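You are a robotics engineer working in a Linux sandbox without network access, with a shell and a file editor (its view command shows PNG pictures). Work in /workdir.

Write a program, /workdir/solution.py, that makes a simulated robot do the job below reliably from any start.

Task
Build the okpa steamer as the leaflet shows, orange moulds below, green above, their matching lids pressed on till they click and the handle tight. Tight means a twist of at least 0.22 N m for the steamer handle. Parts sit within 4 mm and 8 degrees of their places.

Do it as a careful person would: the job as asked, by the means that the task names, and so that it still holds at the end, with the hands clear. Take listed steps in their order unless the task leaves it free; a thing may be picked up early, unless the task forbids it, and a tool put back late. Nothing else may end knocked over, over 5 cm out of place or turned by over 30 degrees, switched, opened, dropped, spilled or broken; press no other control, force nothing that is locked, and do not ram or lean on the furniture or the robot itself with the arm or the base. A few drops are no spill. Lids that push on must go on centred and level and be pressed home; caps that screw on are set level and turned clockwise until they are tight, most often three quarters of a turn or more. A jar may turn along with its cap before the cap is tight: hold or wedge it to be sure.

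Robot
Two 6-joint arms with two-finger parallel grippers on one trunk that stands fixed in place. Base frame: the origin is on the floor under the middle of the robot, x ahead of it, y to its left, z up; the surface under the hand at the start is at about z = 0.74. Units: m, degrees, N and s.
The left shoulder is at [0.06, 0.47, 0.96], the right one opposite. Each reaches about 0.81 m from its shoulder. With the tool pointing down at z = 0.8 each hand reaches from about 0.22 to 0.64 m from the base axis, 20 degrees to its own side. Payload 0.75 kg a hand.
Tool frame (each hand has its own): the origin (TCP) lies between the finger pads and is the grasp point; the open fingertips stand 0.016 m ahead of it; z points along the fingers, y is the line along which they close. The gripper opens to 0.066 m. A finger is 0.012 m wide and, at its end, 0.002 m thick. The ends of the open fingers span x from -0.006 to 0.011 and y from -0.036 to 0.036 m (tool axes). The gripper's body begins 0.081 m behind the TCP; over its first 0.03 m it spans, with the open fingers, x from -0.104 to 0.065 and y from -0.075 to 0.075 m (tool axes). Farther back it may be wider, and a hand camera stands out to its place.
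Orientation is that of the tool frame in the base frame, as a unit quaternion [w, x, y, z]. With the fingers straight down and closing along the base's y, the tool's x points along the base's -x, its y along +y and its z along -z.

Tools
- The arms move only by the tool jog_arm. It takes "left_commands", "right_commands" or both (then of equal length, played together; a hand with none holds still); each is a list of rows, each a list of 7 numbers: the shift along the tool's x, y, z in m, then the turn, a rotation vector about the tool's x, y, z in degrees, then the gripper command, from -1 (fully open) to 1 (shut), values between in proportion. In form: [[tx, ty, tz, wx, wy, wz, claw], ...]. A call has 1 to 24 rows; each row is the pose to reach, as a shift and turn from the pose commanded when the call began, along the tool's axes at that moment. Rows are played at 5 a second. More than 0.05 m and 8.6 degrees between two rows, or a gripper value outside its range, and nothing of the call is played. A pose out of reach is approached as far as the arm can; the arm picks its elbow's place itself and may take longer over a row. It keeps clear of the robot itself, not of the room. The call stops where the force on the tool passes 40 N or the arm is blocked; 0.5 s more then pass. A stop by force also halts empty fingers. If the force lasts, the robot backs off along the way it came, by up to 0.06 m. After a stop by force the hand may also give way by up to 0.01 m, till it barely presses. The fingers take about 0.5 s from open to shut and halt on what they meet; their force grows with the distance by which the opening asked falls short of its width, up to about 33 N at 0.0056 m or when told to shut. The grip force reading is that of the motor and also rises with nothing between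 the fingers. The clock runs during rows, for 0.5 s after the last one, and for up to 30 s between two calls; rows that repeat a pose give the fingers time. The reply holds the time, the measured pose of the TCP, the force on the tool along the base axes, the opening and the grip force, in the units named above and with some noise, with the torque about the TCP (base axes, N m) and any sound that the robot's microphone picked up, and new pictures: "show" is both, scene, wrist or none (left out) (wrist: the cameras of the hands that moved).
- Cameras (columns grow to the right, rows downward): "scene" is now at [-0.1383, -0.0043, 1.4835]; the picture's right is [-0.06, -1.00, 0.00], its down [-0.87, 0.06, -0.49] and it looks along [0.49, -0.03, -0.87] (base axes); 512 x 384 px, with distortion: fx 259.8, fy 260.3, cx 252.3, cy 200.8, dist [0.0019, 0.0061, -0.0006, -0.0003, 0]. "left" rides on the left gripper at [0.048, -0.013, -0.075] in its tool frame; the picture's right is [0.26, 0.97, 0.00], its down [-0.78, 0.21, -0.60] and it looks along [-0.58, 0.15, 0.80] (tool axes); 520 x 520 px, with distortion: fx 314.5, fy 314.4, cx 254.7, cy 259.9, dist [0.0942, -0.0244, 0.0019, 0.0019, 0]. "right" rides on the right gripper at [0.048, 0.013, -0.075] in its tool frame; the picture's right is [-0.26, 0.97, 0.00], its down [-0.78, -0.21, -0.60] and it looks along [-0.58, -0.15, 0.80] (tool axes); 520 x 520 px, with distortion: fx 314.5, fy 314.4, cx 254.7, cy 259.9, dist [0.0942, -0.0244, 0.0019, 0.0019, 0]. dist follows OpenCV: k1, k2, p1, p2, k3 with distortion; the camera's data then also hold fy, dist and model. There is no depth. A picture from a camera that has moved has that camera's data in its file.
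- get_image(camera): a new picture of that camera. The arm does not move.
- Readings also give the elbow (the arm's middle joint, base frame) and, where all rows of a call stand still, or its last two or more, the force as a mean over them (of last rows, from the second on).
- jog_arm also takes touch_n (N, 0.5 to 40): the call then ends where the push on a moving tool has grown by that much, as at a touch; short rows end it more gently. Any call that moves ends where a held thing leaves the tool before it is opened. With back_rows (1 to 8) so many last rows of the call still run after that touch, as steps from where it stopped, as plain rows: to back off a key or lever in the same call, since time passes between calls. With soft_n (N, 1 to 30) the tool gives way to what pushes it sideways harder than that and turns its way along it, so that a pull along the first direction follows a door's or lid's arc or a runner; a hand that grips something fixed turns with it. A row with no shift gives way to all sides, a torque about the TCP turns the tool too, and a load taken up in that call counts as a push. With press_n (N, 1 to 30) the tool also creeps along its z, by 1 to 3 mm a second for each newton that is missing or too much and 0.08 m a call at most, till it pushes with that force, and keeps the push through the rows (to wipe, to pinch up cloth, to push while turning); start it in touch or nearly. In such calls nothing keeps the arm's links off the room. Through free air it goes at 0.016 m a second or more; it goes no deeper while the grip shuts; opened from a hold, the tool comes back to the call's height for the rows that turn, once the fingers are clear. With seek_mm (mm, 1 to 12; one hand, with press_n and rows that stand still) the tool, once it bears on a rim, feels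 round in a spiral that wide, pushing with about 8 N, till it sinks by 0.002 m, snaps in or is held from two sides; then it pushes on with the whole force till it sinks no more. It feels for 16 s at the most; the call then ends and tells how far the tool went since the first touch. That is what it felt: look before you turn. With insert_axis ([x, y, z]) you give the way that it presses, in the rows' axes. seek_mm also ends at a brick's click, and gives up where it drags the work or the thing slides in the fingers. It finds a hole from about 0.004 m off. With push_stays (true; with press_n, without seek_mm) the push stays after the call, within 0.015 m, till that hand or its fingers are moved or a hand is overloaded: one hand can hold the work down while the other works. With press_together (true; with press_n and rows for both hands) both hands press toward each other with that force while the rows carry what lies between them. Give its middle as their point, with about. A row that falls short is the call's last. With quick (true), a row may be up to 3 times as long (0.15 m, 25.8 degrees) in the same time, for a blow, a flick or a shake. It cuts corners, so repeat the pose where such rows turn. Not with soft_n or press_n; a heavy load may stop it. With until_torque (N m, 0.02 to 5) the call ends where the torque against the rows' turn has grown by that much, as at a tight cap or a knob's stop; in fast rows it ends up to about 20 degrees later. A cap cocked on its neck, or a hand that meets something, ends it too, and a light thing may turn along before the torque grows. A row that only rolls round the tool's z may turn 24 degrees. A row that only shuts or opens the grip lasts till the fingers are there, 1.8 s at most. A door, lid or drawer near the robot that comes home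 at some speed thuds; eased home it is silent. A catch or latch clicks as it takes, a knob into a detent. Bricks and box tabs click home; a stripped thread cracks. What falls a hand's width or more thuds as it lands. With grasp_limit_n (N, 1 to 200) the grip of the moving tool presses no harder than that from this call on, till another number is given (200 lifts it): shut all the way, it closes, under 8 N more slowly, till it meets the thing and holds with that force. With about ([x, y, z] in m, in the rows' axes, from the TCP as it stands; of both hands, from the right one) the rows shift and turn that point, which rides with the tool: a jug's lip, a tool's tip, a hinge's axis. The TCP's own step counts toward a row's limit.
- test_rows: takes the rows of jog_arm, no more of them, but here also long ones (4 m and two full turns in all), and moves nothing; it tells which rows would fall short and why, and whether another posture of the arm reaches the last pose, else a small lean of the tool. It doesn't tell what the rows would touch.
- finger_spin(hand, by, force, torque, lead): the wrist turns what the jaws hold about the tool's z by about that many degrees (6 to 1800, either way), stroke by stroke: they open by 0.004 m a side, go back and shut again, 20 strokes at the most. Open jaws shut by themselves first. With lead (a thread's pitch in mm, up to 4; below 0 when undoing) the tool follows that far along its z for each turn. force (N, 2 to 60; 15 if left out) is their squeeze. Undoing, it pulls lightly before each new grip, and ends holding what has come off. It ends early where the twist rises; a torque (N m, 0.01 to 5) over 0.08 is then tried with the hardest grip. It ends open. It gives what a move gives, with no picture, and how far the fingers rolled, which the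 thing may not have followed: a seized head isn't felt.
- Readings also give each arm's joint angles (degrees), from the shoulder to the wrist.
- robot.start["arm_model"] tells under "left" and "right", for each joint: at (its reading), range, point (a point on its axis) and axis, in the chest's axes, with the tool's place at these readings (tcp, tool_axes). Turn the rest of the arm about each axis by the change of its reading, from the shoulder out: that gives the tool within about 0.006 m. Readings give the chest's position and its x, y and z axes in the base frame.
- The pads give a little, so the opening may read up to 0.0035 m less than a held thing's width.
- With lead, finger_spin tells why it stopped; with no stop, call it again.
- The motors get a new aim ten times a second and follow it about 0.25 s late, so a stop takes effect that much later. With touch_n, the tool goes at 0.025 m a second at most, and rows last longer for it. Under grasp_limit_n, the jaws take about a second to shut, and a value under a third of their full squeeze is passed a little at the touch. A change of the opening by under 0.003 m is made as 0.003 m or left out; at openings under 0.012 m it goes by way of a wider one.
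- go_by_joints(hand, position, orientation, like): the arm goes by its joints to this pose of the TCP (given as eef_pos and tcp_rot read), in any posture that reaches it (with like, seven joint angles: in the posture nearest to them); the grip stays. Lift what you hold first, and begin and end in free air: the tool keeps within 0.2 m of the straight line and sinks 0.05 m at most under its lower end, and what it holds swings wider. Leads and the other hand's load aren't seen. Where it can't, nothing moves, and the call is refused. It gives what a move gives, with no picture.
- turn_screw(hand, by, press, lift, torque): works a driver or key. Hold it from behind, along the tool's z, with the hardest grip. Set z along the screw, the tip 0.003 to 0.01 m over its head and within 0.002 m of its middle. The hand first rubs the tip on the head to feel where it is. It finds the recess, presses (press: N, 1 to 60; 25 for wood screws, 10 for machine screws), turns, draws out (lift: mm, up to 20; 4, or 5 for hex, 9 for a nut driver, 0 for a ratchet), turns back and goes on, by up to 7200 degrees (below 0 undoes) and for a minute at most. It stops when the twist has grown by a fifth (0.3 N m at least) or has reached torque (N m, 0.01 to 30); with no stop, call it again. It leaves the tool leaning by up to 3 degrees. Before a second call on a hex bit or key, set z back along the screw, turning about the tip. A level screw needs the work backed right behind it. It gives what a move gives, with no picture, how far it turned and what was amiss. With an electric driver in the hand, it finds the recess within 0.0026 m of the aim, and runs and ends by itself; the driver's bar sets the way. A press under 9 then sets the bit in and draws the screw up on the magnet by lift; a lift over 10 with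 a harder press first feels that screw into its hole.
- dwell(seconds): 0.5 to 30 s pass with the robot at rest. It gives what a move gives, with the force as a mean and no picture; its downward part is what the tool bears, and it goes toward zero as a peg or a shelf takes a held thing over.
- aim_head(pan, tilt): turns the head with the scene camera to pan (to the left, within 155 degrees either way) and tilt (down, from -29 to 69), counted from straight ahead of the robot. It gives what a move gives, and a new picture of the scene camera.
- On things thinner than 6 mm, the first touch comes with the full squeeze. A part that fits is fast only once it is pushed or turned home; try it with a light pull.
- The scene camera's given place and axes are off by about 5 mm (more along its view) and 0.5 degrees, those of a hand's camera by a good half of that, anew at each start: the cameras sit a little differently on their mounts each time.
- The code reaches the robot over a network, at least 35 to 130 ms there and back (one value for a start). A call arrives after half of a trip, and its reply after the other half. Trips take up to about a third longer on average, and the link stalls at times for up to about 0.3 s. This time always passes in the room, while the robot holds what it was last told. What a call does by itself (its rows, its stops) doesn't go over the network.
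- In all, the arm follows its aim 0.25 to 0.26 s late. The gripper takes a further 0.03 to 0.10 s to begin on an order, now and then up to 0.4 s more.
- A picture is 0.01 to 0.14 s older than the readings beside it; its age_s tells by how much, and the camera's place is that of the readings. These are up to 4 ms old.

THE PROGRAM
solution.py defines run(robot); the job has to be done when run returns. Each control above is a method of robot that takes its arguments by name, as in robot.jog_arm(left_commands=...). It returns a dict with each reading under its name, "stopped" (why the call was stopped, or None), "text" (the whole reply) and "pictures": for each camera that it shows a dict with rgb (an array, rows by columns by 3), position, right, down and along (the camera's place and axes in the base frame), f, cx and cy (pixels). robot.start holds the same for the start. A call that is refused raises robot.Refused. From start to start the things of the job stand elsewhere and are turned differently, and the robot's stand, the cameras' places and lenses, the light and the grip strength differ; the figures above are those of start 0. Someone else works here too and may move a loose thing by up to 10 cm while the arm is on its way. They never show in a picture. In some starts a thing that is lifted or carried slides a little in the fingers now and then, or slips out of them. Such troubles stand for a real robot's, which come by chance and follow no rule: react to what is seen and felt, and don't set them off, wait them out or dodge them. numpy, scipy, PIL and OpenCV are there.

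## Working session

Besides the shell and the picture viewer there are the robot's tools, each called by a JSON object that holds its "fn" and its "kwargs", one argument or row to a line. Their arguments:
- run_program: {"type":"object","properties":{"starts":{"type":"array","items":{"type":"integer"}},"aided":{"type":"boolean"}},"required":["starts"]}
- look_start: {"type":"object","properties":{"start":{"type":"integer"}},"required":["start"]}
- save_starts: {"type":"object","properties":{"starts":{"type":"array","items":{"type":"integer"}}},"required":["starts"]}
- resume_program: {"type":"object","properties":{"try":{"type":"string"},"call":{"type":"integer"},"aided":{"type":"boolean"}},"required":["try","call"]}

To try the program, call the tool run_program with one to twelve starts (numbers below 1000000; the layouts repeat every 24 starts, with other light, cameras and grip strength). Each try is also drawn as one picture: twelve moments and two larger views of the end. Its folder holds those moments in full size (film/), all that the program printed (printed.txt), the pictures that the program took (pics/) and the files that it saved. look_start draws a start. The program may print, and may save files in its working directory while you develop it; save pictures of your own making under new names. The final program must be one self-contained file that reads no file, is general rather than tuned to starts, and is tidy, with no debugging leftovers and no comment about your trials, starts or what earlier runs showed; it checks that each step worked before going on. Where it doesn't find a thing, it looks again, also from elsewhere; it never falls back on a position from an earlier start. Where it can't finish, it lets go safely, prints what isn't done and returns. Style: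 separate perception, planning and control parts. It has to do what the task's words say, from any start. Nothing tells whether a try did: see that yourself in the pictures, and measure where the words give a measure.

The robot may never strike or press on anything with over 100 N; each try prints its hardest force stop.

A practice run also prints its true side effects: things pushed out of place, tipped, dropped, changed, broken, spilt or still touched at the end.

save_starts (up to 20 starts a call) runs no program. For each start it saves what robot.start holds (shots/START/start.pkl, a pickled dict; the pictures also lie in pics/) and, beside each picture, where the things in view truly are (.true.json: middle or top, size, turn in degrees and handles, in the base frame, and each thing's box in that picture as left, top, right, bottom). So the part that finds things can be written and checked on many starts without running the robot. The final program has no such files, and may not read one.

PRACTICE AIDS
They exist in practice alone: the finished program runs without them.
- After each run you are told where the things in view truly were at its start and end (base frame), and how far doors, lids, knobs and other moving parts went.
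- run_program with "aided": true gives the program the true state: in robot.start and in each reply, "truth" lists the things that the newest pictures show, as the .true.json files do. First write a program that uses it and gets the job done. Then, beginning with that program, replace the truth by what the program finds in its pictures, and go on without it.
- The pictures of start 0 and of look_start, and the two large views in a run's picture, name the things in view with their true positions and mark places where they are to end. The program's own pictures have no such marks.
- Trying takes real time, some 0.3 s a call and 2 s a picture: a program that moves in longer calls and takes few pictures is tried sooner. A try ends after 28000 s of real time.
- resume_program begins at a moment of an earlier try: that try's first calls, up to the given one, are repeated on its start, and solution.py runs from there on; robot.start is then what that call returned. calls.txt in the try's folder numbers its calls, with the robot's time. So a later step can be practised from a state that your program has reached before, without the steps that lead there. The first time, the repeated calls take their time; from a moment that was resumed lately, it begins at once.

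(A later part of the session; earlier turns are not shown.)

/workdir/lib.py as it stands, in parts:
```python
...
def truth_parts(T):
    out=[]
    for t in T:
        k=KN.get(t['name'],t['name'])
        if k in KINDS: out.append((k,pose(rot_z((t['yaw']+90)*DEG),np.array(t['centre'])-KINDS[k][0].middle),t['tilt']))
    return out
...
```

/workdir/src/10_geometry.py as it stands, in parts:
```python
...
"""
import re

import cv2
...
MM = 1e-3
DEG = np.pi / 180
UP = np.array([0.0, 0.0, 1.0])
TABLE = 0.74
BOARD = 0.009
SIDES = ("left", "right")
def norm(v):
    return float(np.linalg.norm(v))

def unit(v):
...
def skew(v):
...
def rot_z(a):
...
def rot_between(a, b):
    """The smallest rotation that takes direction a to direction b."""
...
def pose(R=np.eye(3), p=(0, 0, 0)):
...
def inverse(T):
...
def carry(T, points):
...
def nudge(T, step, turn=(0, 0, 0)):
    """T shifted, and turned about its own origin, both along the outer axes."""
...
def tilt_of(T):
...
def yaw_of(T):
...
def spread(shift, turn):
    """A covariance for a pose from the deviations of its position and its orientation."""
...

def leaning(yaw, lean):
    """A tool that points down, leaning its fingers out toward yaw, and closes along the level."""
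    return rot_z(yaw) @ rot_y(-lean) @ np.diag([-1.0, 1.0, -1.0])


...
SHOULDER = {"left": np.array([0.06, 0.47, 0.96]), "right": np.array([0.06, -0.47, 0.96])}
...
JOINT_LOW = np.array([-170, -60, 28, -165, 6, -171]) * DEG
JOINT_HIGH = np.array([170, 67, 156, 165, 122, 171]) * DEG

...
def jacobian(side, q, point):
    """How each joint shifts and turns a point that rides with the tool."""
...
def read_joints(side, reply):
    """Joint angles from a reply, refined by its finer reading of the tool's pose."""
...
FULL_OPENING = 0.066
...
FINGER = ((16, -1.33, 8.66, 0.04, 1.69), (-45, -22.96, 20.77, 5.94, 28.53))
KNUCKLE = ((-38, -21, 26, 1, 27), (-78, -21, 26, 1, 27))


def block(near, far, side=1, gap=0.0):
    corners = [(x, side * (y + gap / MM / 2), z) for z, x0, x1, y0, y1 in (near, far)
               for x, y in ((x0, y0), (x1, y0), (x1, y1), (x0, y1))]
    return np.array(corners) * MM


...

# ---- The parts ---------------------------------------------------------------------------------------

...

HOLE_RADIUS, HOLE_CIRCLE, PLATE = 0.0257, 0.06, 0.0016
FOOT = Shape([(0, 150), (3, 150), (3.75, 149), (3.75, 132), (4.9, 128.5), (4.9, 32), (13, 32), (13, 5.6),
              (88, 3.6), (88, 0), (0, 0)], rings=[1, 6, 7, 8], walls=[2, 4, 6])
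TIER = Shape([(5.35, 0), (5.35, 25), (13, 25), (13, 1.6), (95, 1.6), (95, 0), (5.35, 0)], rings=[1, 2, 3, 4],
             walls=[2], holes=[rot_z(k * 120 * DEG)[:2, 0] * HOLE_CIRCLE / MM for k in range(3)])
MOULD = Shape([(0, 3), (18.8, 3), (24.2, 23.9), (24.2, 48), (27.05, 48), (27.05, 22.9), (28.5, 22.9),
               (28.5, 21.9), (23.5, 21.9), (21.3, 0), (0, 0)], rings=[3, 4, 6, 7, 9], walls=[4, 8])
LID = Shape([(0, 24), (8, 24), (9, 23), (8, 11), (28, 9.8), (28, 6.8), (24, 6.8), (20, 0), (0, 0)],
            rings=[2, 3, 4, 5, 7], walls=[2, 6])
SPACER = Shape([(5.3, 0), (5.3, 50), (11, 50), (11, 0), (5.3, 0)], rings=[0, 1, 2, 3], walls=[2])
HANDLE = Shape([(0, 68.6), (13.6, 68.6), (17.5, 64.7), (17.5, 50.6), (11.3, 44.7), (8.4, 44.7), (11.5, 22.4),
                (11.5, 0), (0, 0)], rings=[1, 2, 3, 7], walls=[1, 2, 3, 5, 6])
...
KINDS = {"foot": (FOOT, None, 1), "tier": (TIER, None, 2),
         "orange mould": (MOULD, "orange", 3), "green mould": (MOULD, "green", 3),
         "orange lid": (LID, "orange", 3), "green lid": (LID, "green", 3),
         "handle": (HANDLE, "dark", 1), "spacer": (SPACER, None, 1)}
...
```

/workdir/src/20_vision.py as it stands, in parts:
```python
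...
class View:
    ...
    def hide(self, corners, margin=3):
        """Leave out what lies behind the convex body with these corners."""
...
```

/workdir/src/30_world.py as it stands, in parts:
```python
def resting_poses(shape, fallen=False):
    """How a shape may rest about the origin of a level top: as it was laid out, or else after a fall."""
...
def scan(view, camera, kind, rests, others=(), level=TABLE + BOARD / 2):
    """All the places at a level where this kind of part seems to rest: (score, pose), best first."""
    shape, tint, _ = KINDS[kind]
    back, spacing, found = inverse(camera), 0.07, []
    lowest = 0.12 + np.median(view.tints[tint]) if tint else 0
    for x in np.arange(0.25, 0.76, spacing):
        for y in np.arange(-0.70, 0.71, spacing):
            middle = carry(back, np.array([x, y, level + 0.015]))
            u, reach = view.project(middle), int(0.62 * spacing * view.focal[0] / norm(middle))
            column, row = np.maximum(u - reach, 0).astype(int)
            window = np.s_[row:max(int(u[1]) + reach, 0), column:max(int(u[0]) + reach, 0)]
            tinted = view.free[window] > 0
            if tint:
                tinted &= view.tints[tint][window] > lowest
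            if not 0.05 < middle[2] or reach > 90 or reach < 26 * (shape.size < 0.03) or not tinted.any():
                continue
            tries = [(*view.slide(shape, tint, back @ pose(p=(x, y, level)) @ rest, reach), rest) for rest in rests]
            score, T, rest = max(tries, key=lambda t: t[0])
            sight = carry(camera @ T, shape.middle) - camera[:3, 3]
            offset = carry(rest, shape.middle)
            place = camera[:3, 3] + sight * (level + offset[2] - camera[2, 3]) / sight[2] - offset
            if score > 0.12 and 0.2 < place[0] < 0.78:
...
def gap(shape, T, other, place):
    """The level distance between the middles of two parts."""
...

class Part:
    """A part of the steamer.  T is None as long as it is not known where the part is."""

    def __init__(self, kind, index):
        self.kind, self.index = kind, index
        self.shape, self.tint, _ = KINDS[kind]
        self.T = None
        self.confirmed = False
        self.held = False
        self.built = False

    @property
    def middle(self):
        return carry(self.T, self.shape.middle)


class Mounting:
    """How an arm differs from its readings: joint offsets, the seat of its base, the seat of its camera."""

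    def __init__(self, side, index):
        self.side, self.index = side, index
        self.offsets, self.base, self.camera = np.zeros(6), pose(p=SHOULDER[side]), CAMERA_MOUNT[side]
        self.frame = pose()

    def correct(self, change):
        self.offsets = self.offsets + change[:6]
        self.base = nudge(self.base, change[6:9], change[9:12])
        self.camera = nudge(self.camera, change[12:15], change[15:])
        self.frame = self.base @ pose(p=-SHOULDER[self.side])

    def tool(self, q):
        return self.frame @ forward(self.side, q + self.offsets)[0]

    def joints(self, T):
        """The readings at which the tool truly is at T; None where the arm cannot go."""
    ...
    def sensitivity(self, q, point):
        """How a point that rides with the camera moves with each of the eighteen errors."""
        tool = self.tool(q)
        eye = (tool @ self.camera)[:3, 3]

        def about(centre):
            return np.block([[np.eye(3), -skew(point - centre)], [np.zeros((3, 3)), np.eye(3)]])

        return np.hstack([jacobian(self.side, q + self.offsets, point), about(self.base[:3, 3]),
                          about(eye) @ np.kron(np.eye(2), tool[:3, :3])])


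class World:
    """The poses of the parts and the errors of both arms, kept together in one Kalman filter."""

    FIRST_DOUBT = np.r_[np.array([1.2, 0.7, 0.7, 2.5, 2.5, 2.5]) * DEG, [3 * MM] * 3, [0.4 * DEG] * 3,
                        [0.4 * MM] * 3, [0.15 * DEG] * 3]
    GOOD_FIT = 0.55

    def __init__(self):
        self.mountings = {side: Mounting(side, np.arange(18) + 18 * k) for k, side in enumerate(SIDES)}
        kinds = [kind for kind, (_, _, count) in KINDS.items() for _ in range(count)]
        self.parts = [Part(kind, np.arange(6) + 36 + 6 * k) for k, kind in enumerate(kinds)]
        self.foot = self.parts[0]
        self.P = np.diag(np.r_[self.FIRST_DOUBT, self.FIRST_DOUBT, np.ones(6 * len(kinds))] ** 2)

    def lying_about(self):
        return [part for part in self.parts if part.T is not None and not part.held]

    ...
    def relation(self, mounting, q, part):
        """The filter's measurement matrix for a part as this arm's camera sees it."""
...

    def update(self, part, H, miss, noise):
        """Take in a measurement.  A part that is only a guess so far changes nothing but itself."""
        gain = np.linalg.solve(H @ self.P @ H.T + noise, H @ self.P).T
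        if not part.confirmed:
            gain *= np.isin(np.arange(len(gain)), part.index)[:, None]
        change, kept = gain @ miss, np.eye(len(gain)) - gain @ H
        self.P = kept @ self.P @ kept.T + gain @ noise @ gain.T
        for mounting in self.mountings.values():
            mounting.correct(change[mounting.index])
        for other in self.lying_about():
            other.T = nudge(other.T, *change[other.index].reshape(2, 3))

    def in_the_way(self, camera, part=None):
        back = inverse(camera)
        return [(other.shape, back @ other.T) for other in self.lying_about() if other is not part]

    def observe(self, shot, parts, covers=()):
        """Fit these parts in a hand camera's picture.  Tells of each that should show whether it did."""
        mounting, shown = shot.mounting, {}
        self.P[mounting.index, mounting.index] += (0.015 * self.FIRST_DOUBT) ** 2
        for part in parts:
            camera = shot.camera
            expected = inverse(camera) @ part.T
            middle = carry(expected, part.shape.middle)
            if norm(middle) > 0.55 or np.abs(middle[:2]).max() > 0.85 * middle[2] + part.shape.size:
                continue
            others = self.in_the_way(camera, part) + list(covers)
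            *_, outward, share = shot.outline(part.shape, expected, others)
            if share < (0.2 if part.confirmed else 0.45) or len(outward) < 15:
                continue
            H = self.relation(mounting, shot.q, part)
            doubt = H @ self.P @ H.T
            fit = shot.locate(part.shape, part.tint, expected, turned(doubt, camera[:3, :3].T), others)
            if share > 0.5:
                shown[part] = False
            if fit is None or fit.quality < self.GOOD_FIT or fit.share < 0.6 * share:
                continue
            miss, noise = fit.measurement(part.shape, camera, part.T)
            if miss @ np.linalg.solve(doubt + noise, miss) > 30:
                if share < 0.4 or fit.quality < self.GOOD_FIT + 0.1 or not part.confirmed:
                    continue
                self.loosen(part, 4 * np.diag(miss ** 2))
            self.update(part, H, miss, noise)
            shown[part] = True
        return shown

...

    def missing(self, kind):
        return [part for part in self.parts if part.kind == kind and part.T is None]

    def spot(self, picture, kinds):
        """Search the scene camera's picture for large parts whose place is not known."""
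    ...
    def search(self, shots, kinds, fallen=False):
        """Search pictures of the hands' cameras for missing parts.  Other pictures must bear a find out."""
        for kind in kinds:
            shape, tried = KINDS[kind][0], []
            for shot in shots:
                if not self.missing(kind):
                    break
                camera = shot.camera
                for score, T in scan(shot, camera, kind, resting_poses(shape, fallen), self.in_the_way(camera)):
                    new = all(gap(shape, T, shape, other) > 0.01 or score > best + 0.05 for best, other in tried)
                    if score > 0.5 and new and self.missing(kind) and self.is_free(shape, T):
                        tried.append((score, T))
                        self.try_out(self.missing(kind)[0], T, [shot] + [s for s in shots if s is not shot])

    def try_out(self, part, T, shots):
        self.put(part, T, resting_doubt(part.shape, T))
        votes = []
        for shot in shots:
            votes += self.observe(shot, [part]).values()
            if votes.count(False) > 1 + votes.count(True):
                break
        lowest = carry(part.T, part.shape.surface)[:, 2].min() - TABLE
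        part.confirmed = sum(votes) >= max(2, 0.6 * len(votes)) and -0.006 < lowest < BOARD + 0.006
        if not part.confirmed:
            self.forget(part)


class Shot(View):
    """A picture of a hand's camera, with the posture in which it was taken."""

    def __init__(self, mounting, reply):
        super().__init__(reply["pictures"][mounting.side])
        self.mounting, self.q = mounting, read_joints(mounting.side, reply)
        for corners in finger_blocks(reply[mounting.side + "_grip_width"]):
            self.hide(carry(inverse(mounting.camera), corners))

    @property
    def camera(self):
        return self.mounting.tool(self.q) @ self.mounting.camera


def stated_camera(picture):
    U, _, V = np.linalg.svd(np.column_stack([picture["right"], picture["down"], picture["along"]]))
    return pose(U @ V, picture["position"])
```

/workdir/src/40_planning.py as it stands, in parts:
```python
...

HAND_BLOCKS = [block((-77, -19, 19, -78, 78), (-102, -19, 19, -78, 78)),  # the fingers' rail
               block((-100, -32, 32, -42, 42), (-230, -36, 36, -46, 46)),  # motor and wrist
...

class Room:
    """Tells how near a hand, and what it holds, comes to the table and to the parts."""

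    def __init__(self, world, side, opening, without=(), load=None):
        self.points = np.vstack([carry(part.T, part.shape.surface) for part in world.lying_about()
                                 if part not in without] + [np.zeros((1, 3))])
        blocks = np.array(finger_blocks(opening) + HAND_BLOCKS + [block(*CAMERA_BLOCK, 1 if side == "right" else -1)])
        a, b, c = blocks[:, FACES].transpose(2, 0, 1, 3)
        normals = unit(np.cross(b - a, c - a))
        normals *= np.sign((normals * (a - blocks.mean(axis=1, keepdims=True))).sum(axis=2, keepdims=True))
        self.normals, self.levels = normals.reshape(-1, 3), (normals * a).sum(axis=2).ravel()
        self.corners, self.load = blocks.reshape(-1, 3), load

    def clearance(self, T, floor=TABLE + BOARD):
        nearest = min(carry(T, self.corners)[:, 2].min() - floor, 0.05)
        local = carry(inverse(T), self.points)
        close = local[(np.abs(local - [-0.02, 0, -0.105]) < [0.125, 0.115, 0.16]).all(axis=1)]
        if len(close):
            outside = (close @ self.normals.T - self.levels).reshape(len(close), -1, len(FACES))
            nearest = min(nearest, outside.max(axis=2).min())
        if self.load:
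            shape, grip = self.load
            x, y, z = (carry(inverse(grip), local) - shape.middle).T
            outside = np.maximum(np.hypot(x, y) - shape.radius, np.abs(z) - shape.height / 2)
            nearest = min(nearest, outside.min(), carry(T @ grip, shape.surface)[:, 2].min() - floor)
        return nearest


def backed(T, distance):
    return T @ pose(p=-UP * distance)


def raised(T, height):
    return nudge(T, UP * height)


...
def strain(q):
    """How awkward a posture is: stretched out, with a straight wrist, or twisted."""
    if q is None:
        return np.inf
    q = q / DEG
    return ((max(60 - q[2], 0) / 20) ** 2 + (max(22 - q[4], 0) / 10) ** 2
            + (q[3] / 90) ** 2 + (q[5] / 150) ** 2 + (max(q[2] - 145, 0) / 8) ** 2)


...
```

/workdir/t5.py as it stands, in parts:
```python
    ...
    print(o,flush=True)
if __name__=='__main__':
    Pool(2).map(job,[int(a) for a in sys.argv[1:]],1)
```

```bash
cd /workdir
python - <<'EOF'
s=open('src/10_geometry.py').read()
a=s.index("def block(");b=s.index("# ---- The parts")
s=s[:a]+'''BODY = [((-77, -19, 19, -78, 78), (-102, -19, 19, -78, 78)),  # the fingers' rail
        ((-100, -32, 32, -42, 42), (-230, -36, 36, -46, 46)),  # motor and wrist
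        ((-88, -105, -20, -23, 23), (-135, -105, -20, -23, 23))]  # the block on its back
CAMERA_CASE = ((-70, 30, 63, 0, 26), (-100, 20, 66, 0, 26))
PAD = np.array([0.0035, 0.0, 0.010])  # the middle of the pads' tips, where things are held


def block(near, far, side=1, gap=0.0):
    corners = [(x, side * (y + gap / MM / 2), z) for z, x0, x1, y0, y1 in (near, far)
               for x, y in ((x0, y0), (x1, y0), (x1, y1), (x0, y1))]
    return np.array(corners) * MM


def finger_blocks(opening):
    return [block(*shape, side, opening) for shape in (FINGER, KNUCKLE) for side in (1, -1)]


def hand_blocks(side, opening):
    return finger_blocks(opening) + [block(*b) for b in BODY] + [block(*CAMERA_CASE, 1 if side == "right" else -1)]


'''+s[b:]
s=s.replace('''KNUCKLE = ((-38, -21, 26, 1, 27), (-78, -21, 26, 1, 27))


''','''KNUCKLE = ((-38, -21, 26, 1, 27), (-78, -21, 26, 1, 27))
''')
open('src/10_geometry.py','w').write(s)

s=open('src/30_world.py').read()
a=s.index("class Part:");b=s.index("class Mounting")
s=s[:a]+'''class Part:
    """A part of the steamer.  Its local pose is in the base frame, or in the tool's frame while it is held."""

    def __init__(self, kind, index):
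        self.kind, self.index = kind, index
        self.shape, self.tint, _ = KINDS[kind]
        self.local = self.holder = None
        self.confirmed = self.built = False

    @property
    def known(self):
        return self.local is not None

    @property
    def T(self):
        return self.holder.now @ self.local if self.holder else self.local

    @property
    def middle(self):
        return carry(self.T, self.shape.middle)


'''+s[b:]
s=s.replace('''        self.frame = pose()

    def correct''','''        self.frame = pose()
        self.q, self.width = np.zeros(6), FULL_OPENING

    def read(self, reply):
        self.q, self.width = read_joints(self.side, reply), reply[self.side + "_grip_width"]

    @property
    def now(self):
        return self.tool(self.q)

    def correct''')
a=s.index("    def lying_about");b=s.index("    def update(")
s=s[:a]+'''    def known(self):
        return [part for part in self.parts if part.known]

    def lying_about(self):
        return [part for part in self.known() if not part.holder]

    def built(self):
        return [part for part in self.parts if part.built]

    def missing(self, kind):
        return [part for part in self.parts if part.kind == kind and not part.known]

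    def put(self, part, local, doubt):
        """Start a part's estimate afresh."""
        part.local = local
        self.P[part.index, :] = self.P[:, part.index] = 0
        self.P[np.ix_(part.index, part.index)] = doubt

    def forget(self, part):
        part.local, part.holder, part.confirmed, part.built = None, None, False, False

    def loosen(self, parts, doubt):
        """Allow for a movement of these parts as one body, about the origin of the first."""
        G = np.zeros((len(self.P), 6))
        for part in parts:
            G[part.index] = lever(part.local[:3, 3] - parts[0].local[:3, 3])
        self.P += G @ doubt @ G.T

    def take(self, part, mounting, height):
        """The jaws have shut on a part at this height on its axis, and have centred it between them."""
        grip = inverse(mounting.now) @ part.T
        held = carry(grip, UP * height) * [1, 0, 1]
        R = rot_between(grip[:3, 2], unit(grip[:3, 2] * [1, 0, 1])) @ grip[:3, :3]
        spin = np.outer(np.r_[0, 0, 0, R[:, 2]], np.r_[0, 0, 0, R[:, 2]]) * (3 * DEG) ** 2
        G = lever(-R[:, 2] * height)
        self.put(part, pose(R, held - R[:, 2] * height), G @ self.GRIP_DOUBT @ G.T + spin)
        part.holder = mounting

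    def let_go(self, part):
        F = np.eye(len(self.P))
        F[part.index] = self.dependence(part)
        self.P = F @ self.P @ F.T
        part.local, part.holder = part.T, None

    def dependence(self, part):
        """How a part's pose in the base frame moves with the filter's state."""
        H = np.zeros((6, len(self.P)))
        H[:, part.index] = np.eye(6)
        if part.holder:
            H[:, part.index] = np.kron(np.eye(2), part.holder.now[:3, :3])
            H[:, part.holder.index[:12]] = part.holder.sensitivity(part.holder.q, part.T[:3, 3])[:, :12]
        return H

'''+s[b:]
s=s.replace('''        for other in self.lying_about():
            other.T = nudge(other.T, *change[other.index].reshape(2, 3))''','''        for other in self.known():
            other.local = nudge(other.local, *change[other.index].reshape(2, 3))''')
s=s.replace('''for other in self.lying_about() if other is not part]''','''for other in self.known() if other is not part]''')
s=s.replace('''def observe(self, shot, parts, covers=()):''','''def observe(self, shot, parts):''').replace(" + list(covers)","")
s=s.replace('''            H = self.relation(mounting, shot.q, part)
''','''            H = self.dependence(part)
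            H[:, mounting.index] -= mounting.sensitivity(shot.q, part.T[:3, 3])
''')
s=s.replace('''self.loosen(part, 4 * np.diag(miss ** 2))''','''self.loosen([part], spread(2 * norm(miss[:3]), 2 * norm(miss[3:])))''')
s=s.replace('''    def missing(self, kind):
        return [part for part in self.parts if part.kind == kind and part.T is None]

''','')
s=s.replace('''    GOOD_FIT = 0.55
''','''    GRIP_DOUBT = spread(np.array([2.5, 0.7, 2.5]) * MM, np.array([1.5, 5, 1.5]) * DEG)
    GOOD_FIT = 0.55
''')
s=s.replace('''        def about(centre):
            return np.block([[np.eye(3), -skew(point - centre)], [np.zeros((3, 3)), np.eye(3)]])

        return np.hstack([jacobian(self.side, q + self.offsets, point), about(self.base[:3, 3]),
                          about(eye) @ np.kron(np.eye(2), tool[:3, :3])])''','''        return np.hstack([jacobian(self.side, q + self.offsets, point), lever(point - self.base[:3, 3]),
                          lever(point - eye) @ np.kron(np.eye(2), tool[:3, :3])])''')
s=s.replace('''        eye = (tool @ self.camera)[:3, 3]

''','''        eye = (tool @ self.camera)[:3, 3]
''')
a=s.index("class Shot");b=s.index("def stated_camera")
s=s[:a]+'''class Shot(View):
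    """A picture that a hand's camera has just taken, with the hands blanked out."""

    def __init__(self, world, side, picture):
        super().__init__(picture)
        self.mounting = world.mountings[side]
        self.q = self.mounting.q
        for hand in world.mountings.values():
            for corners in finger_blocks(hand.width) if hand.side == side else hand_blocks(hand.side, hand.width):
                self.hide(carry(inverse(self.camera) @ hand.now, corners))

    @property
    def camera(self):
        return self.mounting.tool(self.q) @ self.mounting.camera


'''+s[b:]
open('src/30_world.py','w').write(s)
s=open('src/10_geometry.py').read()
s=s.replace('''def leaning(''','''def lever(arm):
    """How a shift and turn of a body moves a point of it, at the end of this arm."""
    return np.block([[np.eye(3), -skew(arm)], [np.zeros((3, 3)), np.eye(3)]])


def leaning(''')
open('src/10_geometry.py','w').write(s)
EOF
grep -n "def missing" src/30_world.py
```

```text
160:    def missing(self, kind):
```

```bash
cd /workdir; python - <<'EOF'
s=open('src/40_planning.py').read()
a=s.index("HAND_BLOCKS = ");b=s.index("def backed")
s=s[:a]+'''class Room:
    """Tells how near a hand, and what it holds, comes to the table, the parts and the other hand."""

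    FACES = np.array([[0, 1, 2], [4, 5, 6], [0, 1, 4], [1, 2, 5], [2, 3, 6], [3, 0, 7]])

    def __init__(self, world, side, opening, without=(), load=None, floor=TABLE + BOARD, hands=()):
        points = [carry(part.T, part.shape.surface) for part in world.lying_about() if part not in without]
        for hand in hands:
            corners = carry(hand.now, np.array(hand_blocks(hand.side, hand.width)))
            points.append(((corners[:, None] + corners[:, :, None]) / 2).reshape(-1, 3))
        self.points = np.vstack(points + [np.zeros((1, 3))])
        blocks = np.array(hand_blocks(side, opening))
        a, b, c = blocks[:, self.FACES].transpose(2, 0, 1, 3)
        normals = unit(np.cross(b - a, c - a))
        normals *= np.sign((normals * (a - blocks.mean(axis=1, keepdims=True))).sum(axis=2, keepdims=True))
        self.normals, self.levels = normals.reshape(-1, 3), (normals * a).sum(axis=2).ravel()
        self.corners, self.load = blocks.reshape(-1, 3), load
        self.floors = np.where(self.corners[:, 2] > 0, floor, TABLE + BOARD)

    def clearance(self, T):
        nearest = min((carry(T, self.corners)[:, 2] - self.floors).min(), 0.05)
        local = carry(inverse(T), self.points)
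        close = local[(np.abs(local - [-0.02, 0, -0.105]) < [0.125, 0.115, 0.16]).all(axis=1)]
        if len(close):
            outside = (close @ self.normals.T - self.levels).reshape(len(close), -1, len(self.FACES))
            nearest = min(nearest, outside.max(axis=2).min())
        if self.load:
            shape, grip = self.load.shape, self.load.local
            x, y, z = (carry(inverse(grip), local) - shape.middle).T
            outside = np.maximum(np.hypot(x, y) - shape.radius, np.abs(z) - shape.height / 2)
            nearest = min(nearest, outside.min(), lowest(shape, T @ grip) - TABLE - BOARD)
        return nearest


'''+s[b:]
s=s.replace("(max(q[2] - 145, 0) / 8) ** 2)","(max(q[2] - 138, 0) / 8) ** 2\n            + (max(q[4] - 110, 0) / 8) ** 2)")
open('src/40_planning.py','w').write(s)
s=open('src/10_geometry.py').read()
s=s.replace("JOINT_HIGH = np.array([170, 67, 156,","JOINT_HIGH = np.array([170, 67, 152,")
s=s.rstrip()+'''


def lowest(shape, T):
    return float(carry(T, shape.surface)[:, 2].min())
'''
open('src/10_geometry.py','w').write(s)
s=open('src/30_world.py').read()
s=s.replace("    lowest = 0.12 + np.median","    faint = 0.12 + np.median").replace("[window] > lowest","[window] > faint")
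s=s.replace('''        lowest = carry(part.T, part.shape.surface)[:, 2].min() - TABLE
        part.confirmed = sum(votes) >= max(2, 0.6 * len(votes)) and -0.006 < lowest < BOARD + 0.006
''','''        rests = -0.006 < lowest(part.shape, part.T) - TABLE < BOARD + 0.006
        part.confirmed = rests and sum(votes) >= max(1 if score > 0.75 else 2, 0.6 * len(votes))
''').replace("def try_out(self, part, T, shots)","def try_out(self, part, T, score, shots)").replace("self.missing(kind)[0], T, [shot]","self.missing(kind)[0], T, score, [shot]")
s=s.replace('''    def known(self):
        return [part''','''    def read(self, reply):
        for mounting in self.mountings.values():
            mounting.read(reply)

    def known(self):
        return [part''')
open('src/30_world.py','w').write(s)
EOF
cat > src/50_transfer.py <<'EOF'


# ---- Grips and transfers -----------------------------------------------------------------------------

class Hold:
    """Where on its axis a shape is gripped, its width there, and how far the hand may lean from the axis."""

    def __init__(self, height, width, most, weight):
        self.height, self.width, self.weight = height * MM, width * MM, weight
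        self.leans = np.array([a for a in (0, 15, 25, 35, 40, 45, 50, 55, 60, 70, 80, 90, 135, -25, -45, -60, -90)
                               if abs(a) <= most]) * DEG
        self.opening = min(self.width + 0.022, FULL_OPENING)
        self.release = min(self.width + 0.014, FULL_OPENING)

    def tool(self, lean, spin):
        R = leaning(spin, lean)
        return pose(R, UP * self.height - R @ PAD)


HOLDS = {FOOT: Hold(22, 26, 60, 4.0), TIER: Hold(16, 26, 55, 1.5), MOULD: Hold(37, 54.1, 135, 0.3),
         LID: Hold(19.8, 17.5, 50, 0.1), SPACER: Hold(37, 22, 90, 0.4), HANDLE: Hold(57.5, 35, 90, 0.4)}
SPINS = np.arange(24) * 15 * DEG
RELAY_COST = 7.0


class Seat:
    """Where a part belongs: over a point of the part that bears it, or on the table.

    The part goes straight down from the entry height, and is pressed home with the push.
    """

    def __init__(self, bearer, offset, entry, push, like=None):
        self.bearer, self.offset, self.entry, self.push, self.like = bearer, offset, entry, push, like
        self.part = None

    @property
    def T(self):
        if self.bearer is None:
            return self.offset
        yaw = yaw_of(self.like.T if self.like else self.offset)
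        return pose(rot_z(yaw), (self.bearer.T @ self.offset)[:3, 3])


def levelled(shape, T):
    """The pose of a lying part, spun about its axis so that its y is level."""
    if tilt_of(T) < 45 * DEG or tilt_of(T) > 135 * DEG:
        return T
    return T @ pose(rot_z(np.arctan2(T[2, 1], T[2, 0])))


def stance_cost(mounting, room, T, lift):
    """How ill a pose of the tool suits gripping or releasing, with the ways up and back from it."""
    if T[2, 2] > -0.3 or abs(T[2, 1]) > 0.5 or mounting.joints(T) is None:
        return np.inf
    ways = (T, backed(T, 0.06), raised(T, lift))
    cost = max(strain(mounting.joints(way)) for way in ways)
    if cost > 8:
        return np.inf
    clear = min(room.clearance(way) for way in ways + (backed(T, 0.025), raised(T, lift / 2)))
    return cost + (max(0.009 - clear, 0) / 0.004) ** 2 if clear > -0.002 else np.inf


def stances(world, side, part, T, opening, lift):
    """The cost of holding a part at T, for each lean and spin of the hand."""
    hold, T = HOLDS[part.shape], levelled(part.shape, T)
    room = Room(world, side, opening, [part], floor=min(lowest(part.shape, T), TABLE + BOARD))
    return np.array([[stance_cost(world.mountings[side], room, T @ hold.tool(lean, spin), lift) for spin in SPINS]
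                     for lean in hold.leans])


def pick_stances(world, side, part):
    return stances(world, side, part, part.T, HOLDS[part.shape].opening, 0.04)


def put_stances(world, side, part, seat):
    return stances(world, side, part, seat.T, HOLDS[part.shape].release, seat.entry + 0.02)


def linked(shape, picks, puts):
    """The cost of each grip for a carry: the hand may spin between as far as the part looks the same."""
    period = 8 if len(shape.holes) else 1
    puts = np.tile(puts.reshape(len(puts), -1, period).min(axis=1), len(SPINS) // period)
    return picks + puts + 0.6 * HOLDS[shape].leans[:, None] ** 2


def plan_grip(world, side, part, seat):
    """The best pose of the tool, in the part's frame, for taking it to a seat; None if there is none."""
    hold = HOLDS[part.shape]
    costs = linked(part.shape, pick_stances(world, side, part), put_stances(world, side, part, seat))
    i, j = np.unravel_index(costs.argmin(), costs.shape)
    if np.isinf(costs[i, j]):
        return None
    return inverse(part.T) @ levelled(part.shape, part.T) @ hold.tool(hold.leans[i], SPINS[j])


def plan_spin(world, part, seat):
    """How a held part is best spun about its axis in its seat; None if the hand cannot bring it there."""
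    room = Room(world, part.holder.side, HOLDS[part.shape].release, floor=TABLE)
    spins = np.arange(0, 360, 120 if len(part.shape.holes) else 5) * DEG
    costs = [stance_cost(part.holder, room, seat.T @ pose(rot_z(spin)) @ inverse(part.local), seat.entry + 0.02)
             for spin in spins]
    return spins[np.argmin(costs)] if np.isfinite(min(costs)) else None


def plan_next(world, parts, seats):
    """Match parts to seats.  Gives the part to go first, its seat, and the arm that can take it there."""
    picks = {(part, side): pick_stances(world, side, part) for part in parts for side in SIDES}
    puts = {(seat, side): put_stances(world, side, parts[0], seat) for seat in seats for side in SIDES}
    best = {(part, seat): min((linked(part.shape, picks[part, side], puts[seat, side]).min(), side) for side in SIDES)
            for part in parts for seat in seats}
    matches = [list(zip(parts, order)) for order in itertools.permutations(seats, len(parts))]
    match = min(matches, key=lambda pairs: sum(min(best[pair][0], RELAY_COST + 3) for pair in pairs))
    part, seat = min(match, key=lambda pair: best[pair][0])
    return (part, seat, *best[part, seat])


def plan_relay(world, part, seat, bare):
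    """A stop on the table from which a part can go on to its seat: (cost, arm to bring it there, stop)."""
    shape, hold = part.shape, HOLDS[part.shape]
    picks = {side: pick_stances(world, side, part) for side in SIDES}
    puts = {side: put_stances(world, side, part, seat) for side in SIDES}
    spots = []
    for x, y in itertools.product(np.arange(0.28, 0.61, 0.02), np.arange(-0.5, 0.51, 0.02)):
        spot = pose(p=(x, y, TABLE))
        free = min(gap(shape, spot, other.shape, other.T) - other.shape.radius
                   for other in world.lying_about() if other is not part) - max(shape.radius, shape.height / 2)
        if free > 0.012:
            far = max(norm((spot[:3, 3] - SHOULDER[side])[:2]) for side in SIDES)
            spots.append((far + 2 * max(0.05 - free, 0) + 0.25 * (not bare(spot[:3, 3], shape.size)), spot))
    chosen, options = [], [(np.inf, None, None)]
    for cost, spot in sorted(spots, key=lambda option: option[0]):
        if len(chosen) < 6 and all(norm((spot - other)[:3, 3]) > 0.07 for other in chosen):
            chosen.append(spot)
            for rest in resting_poses(shape)[::2 if shape is TIER else 1]:
                stop = Seat(None, spot @ rest, 0.012, 1.0)
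                there = {side: stances(world, side, part, stop.T, hold.opening, 0.04) for side in SIDES}
                onward = min(linked(shape, there[side], puts[side]).min() for side in SIDES)
                options += [(linked(shape, picks[side], there[side]).min() + onward + 5 * cost, side, stop)
                            for side in SIDES]
    return min(options, key=lambda option: option[0])


def hole_seats(tier):
    return [Seat(tier, pose(p=(x, y, PLATE - BEAD)), BEAD, 2.0) for x, y in TIER.holes]


def plan_tier_yaw(world, mould):
    """The yaw of the tiers at which the arms, and above all the one near this mould, get at the holes best."""
    near = min(SIDES, key=lambda side: norm(mould.middle - SHOULDER[side]))

    def cost(angle):
        seat = Seat(None, pose(p=world.foot.T[:3, 3] + rot_z(angle)[0] * [1, -1, 0] * HOLE_CIRCLE + 0.012 * UP), BEAD, 0)
        return min(min(put_stances(world, side, mould, seat).min() + 2 * (side != near) for side in SIDES), 30)

    yaws = np.arange(0, 120, 20) * DEG
    return yaws[np.argmin([sum(cost(yaw + k * 120 * DEG) for k in range(3)) for yaw in yaws])]
EOF
python - <<'EOF'
s=open('/workdir/src/10_geometry.py').read()
s=s.replace("import re\n","import itertools\n").replace("HOLE_RADIUS, HOLE_CIRCLE, PLATE = 0.0257, 0.06, 0.0016","HOLE_RADIUS, HOLE_CIRCLE, PLATE, BEAD = 0.0257, 0.06, 0.0016, 0.0219")
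open('/workdir/src/10_geometry.py','w').write(s)
s=open('/workdir/src/50_transfer.py').read()
s=s.replace('''        seat = Seat(None, pose(p=world.foot.T[:3, 3] + rot_z(angle)[0] * [1, -1, 0] * HOLE_CIRCLE + 0.012 * UP), BEAD, 0)
''','''        seat = Seat(world.foot, pose(p=rot_z(angle - yaw_of(world.foot.T)) @ [HOLE_CIRCLE, 0, 0.012]), BEAD, 0)
''')
open('/workdir/src/50_transfer.py','w').write(s)
EOF
cat > t10.py <<'EOF'
from lib import *
from multiprocessing import Pool
def truth_world(st):
    w=World();tr=[]
    for f in glob.glob(f'shots/{st}/pics/*scene.true.json'):
        d=json.load(open(f));tr=d if isinstance(d,list) else d.get('things',d)
    for k,T,tilt in truth_parts(tr):
        p=w.missing(k)[0];w.put(p,T,spread(.001,.01))
    return w
def job(st):
    w=truth_world(st);t0=time.process_time();o=['%d foot %s'%(st,w.foot.T[:2,3])]
    K=lambda k:[p for p in w.parts if p.kind==k and p.known and not p.built]
    yaw=plan_tier_yaw(w,K('orange mould')[0]);o.append('yaw %d'%round(yaw/DEG))
    def do(kind,seats):
        seats=list(seats);done=[];o.append('|'+kind)
        while seats and K(kind):
            ps=K(kind)
            if len(ps)>len(seats): part,seat,c,side=min((plan_next(w,[p],seats) for p in ps),key=lambda x:x[2])
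            else: part,seat,c,side=plan_next(w,ps,seats)
            o.append('%s%.1f'%(side[0],c))
            if c>RELAY_COST:
                c2,s2,stop=plan_relay(w,part,seat,lambda p,r:True);o.append('(relay %.1f %s)'%(c2,stop.T[:2,3] if stop else None))
            part.local=seat.T;part.built=True;seats.remove(seat);done.append(part)
        return done
    t1,=do('tier',[Seat(w.foot,pose(rot_z(yaw),UP*.032),.118,2)])
    ms=do('orange mould',hole_seats(t1));do('orange lid',[Seat(m,pose(p=UP*.0412),.007,20) for m in ms])
    do('spacer',[Seat(w.foot,pose(p=UP*.057),.093,2)])
    t2,=do('tier',[Seat(w.foot,pose(p=UP*.107),.043,2,t1)])
    ms=do('green mould',hole_seats(t2));do('green lid',[Seat(m,pose(p=UP*.0412),.007,20) for m in ms])
    print(' '.join(o),'t %.0f'%(time.process_time()-t0),flush=True)
if __name__=='__main__':
    Pool(2).map(job,[int(a) for a in sys.argv[1:]],1)
EOF
export OMP_NUM_THREADS=1 OPENBLAS_NUM_THREADS=1; time python t10.py 0 1 17 8
```

```text
1 foot [0.52 0.1 ] yaw 20 |tier l1.6 |orange mould l0.1 l1.3 l1.4 |orange lid l0.1 l0.3 l0.4 |spacer l0.6 |tier r3.9 |green mould l0.5 l1.6 r1.6 |green lid l0.2 l0.3 r1.2 t 28
0 foot [ 0.46 -0.05] yaw 20 |tier l1.4 |orange mould l0.3 r1.0 l1.5 |orange lid l0.3 l0.6 r0.9 |spacer l0.4 |tier r0.0 |green mould r0.0 r0.8 r0.9 |green lid r0.3 r0.3 r0.4 t 36
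17 foot [ 0.53 -0.15] yaw 80 |tier r1.4 |orange mould r0.0 r0.9 l2.8 |orange lid r0.1 r1.2 r1.6 |spacer linf (relay 2.6 [0.28 0.  ]) |tier linf (relay 2.8 [0.28 0.  ]) |green mould r0.0 r0.4 r0.4 |green lid r0.1 r0.4 r1.0 t 40
8 foot [0.53 0.14] yaw 0 |tier l1.7 |orange mould l0.0 l0.4 l2.3 |orange lid l0.1 l0.3 l0.7 |spacer l0.1 |tier linf (relay 3.6 [0.28 0.12]) |green mould l0.6 l0.9 r1.9 |green lid l0.2 r2.0 linf (relay inf None) t 37
real	1m13.756s
user	2m20.733s
sys	0m1.100s
```

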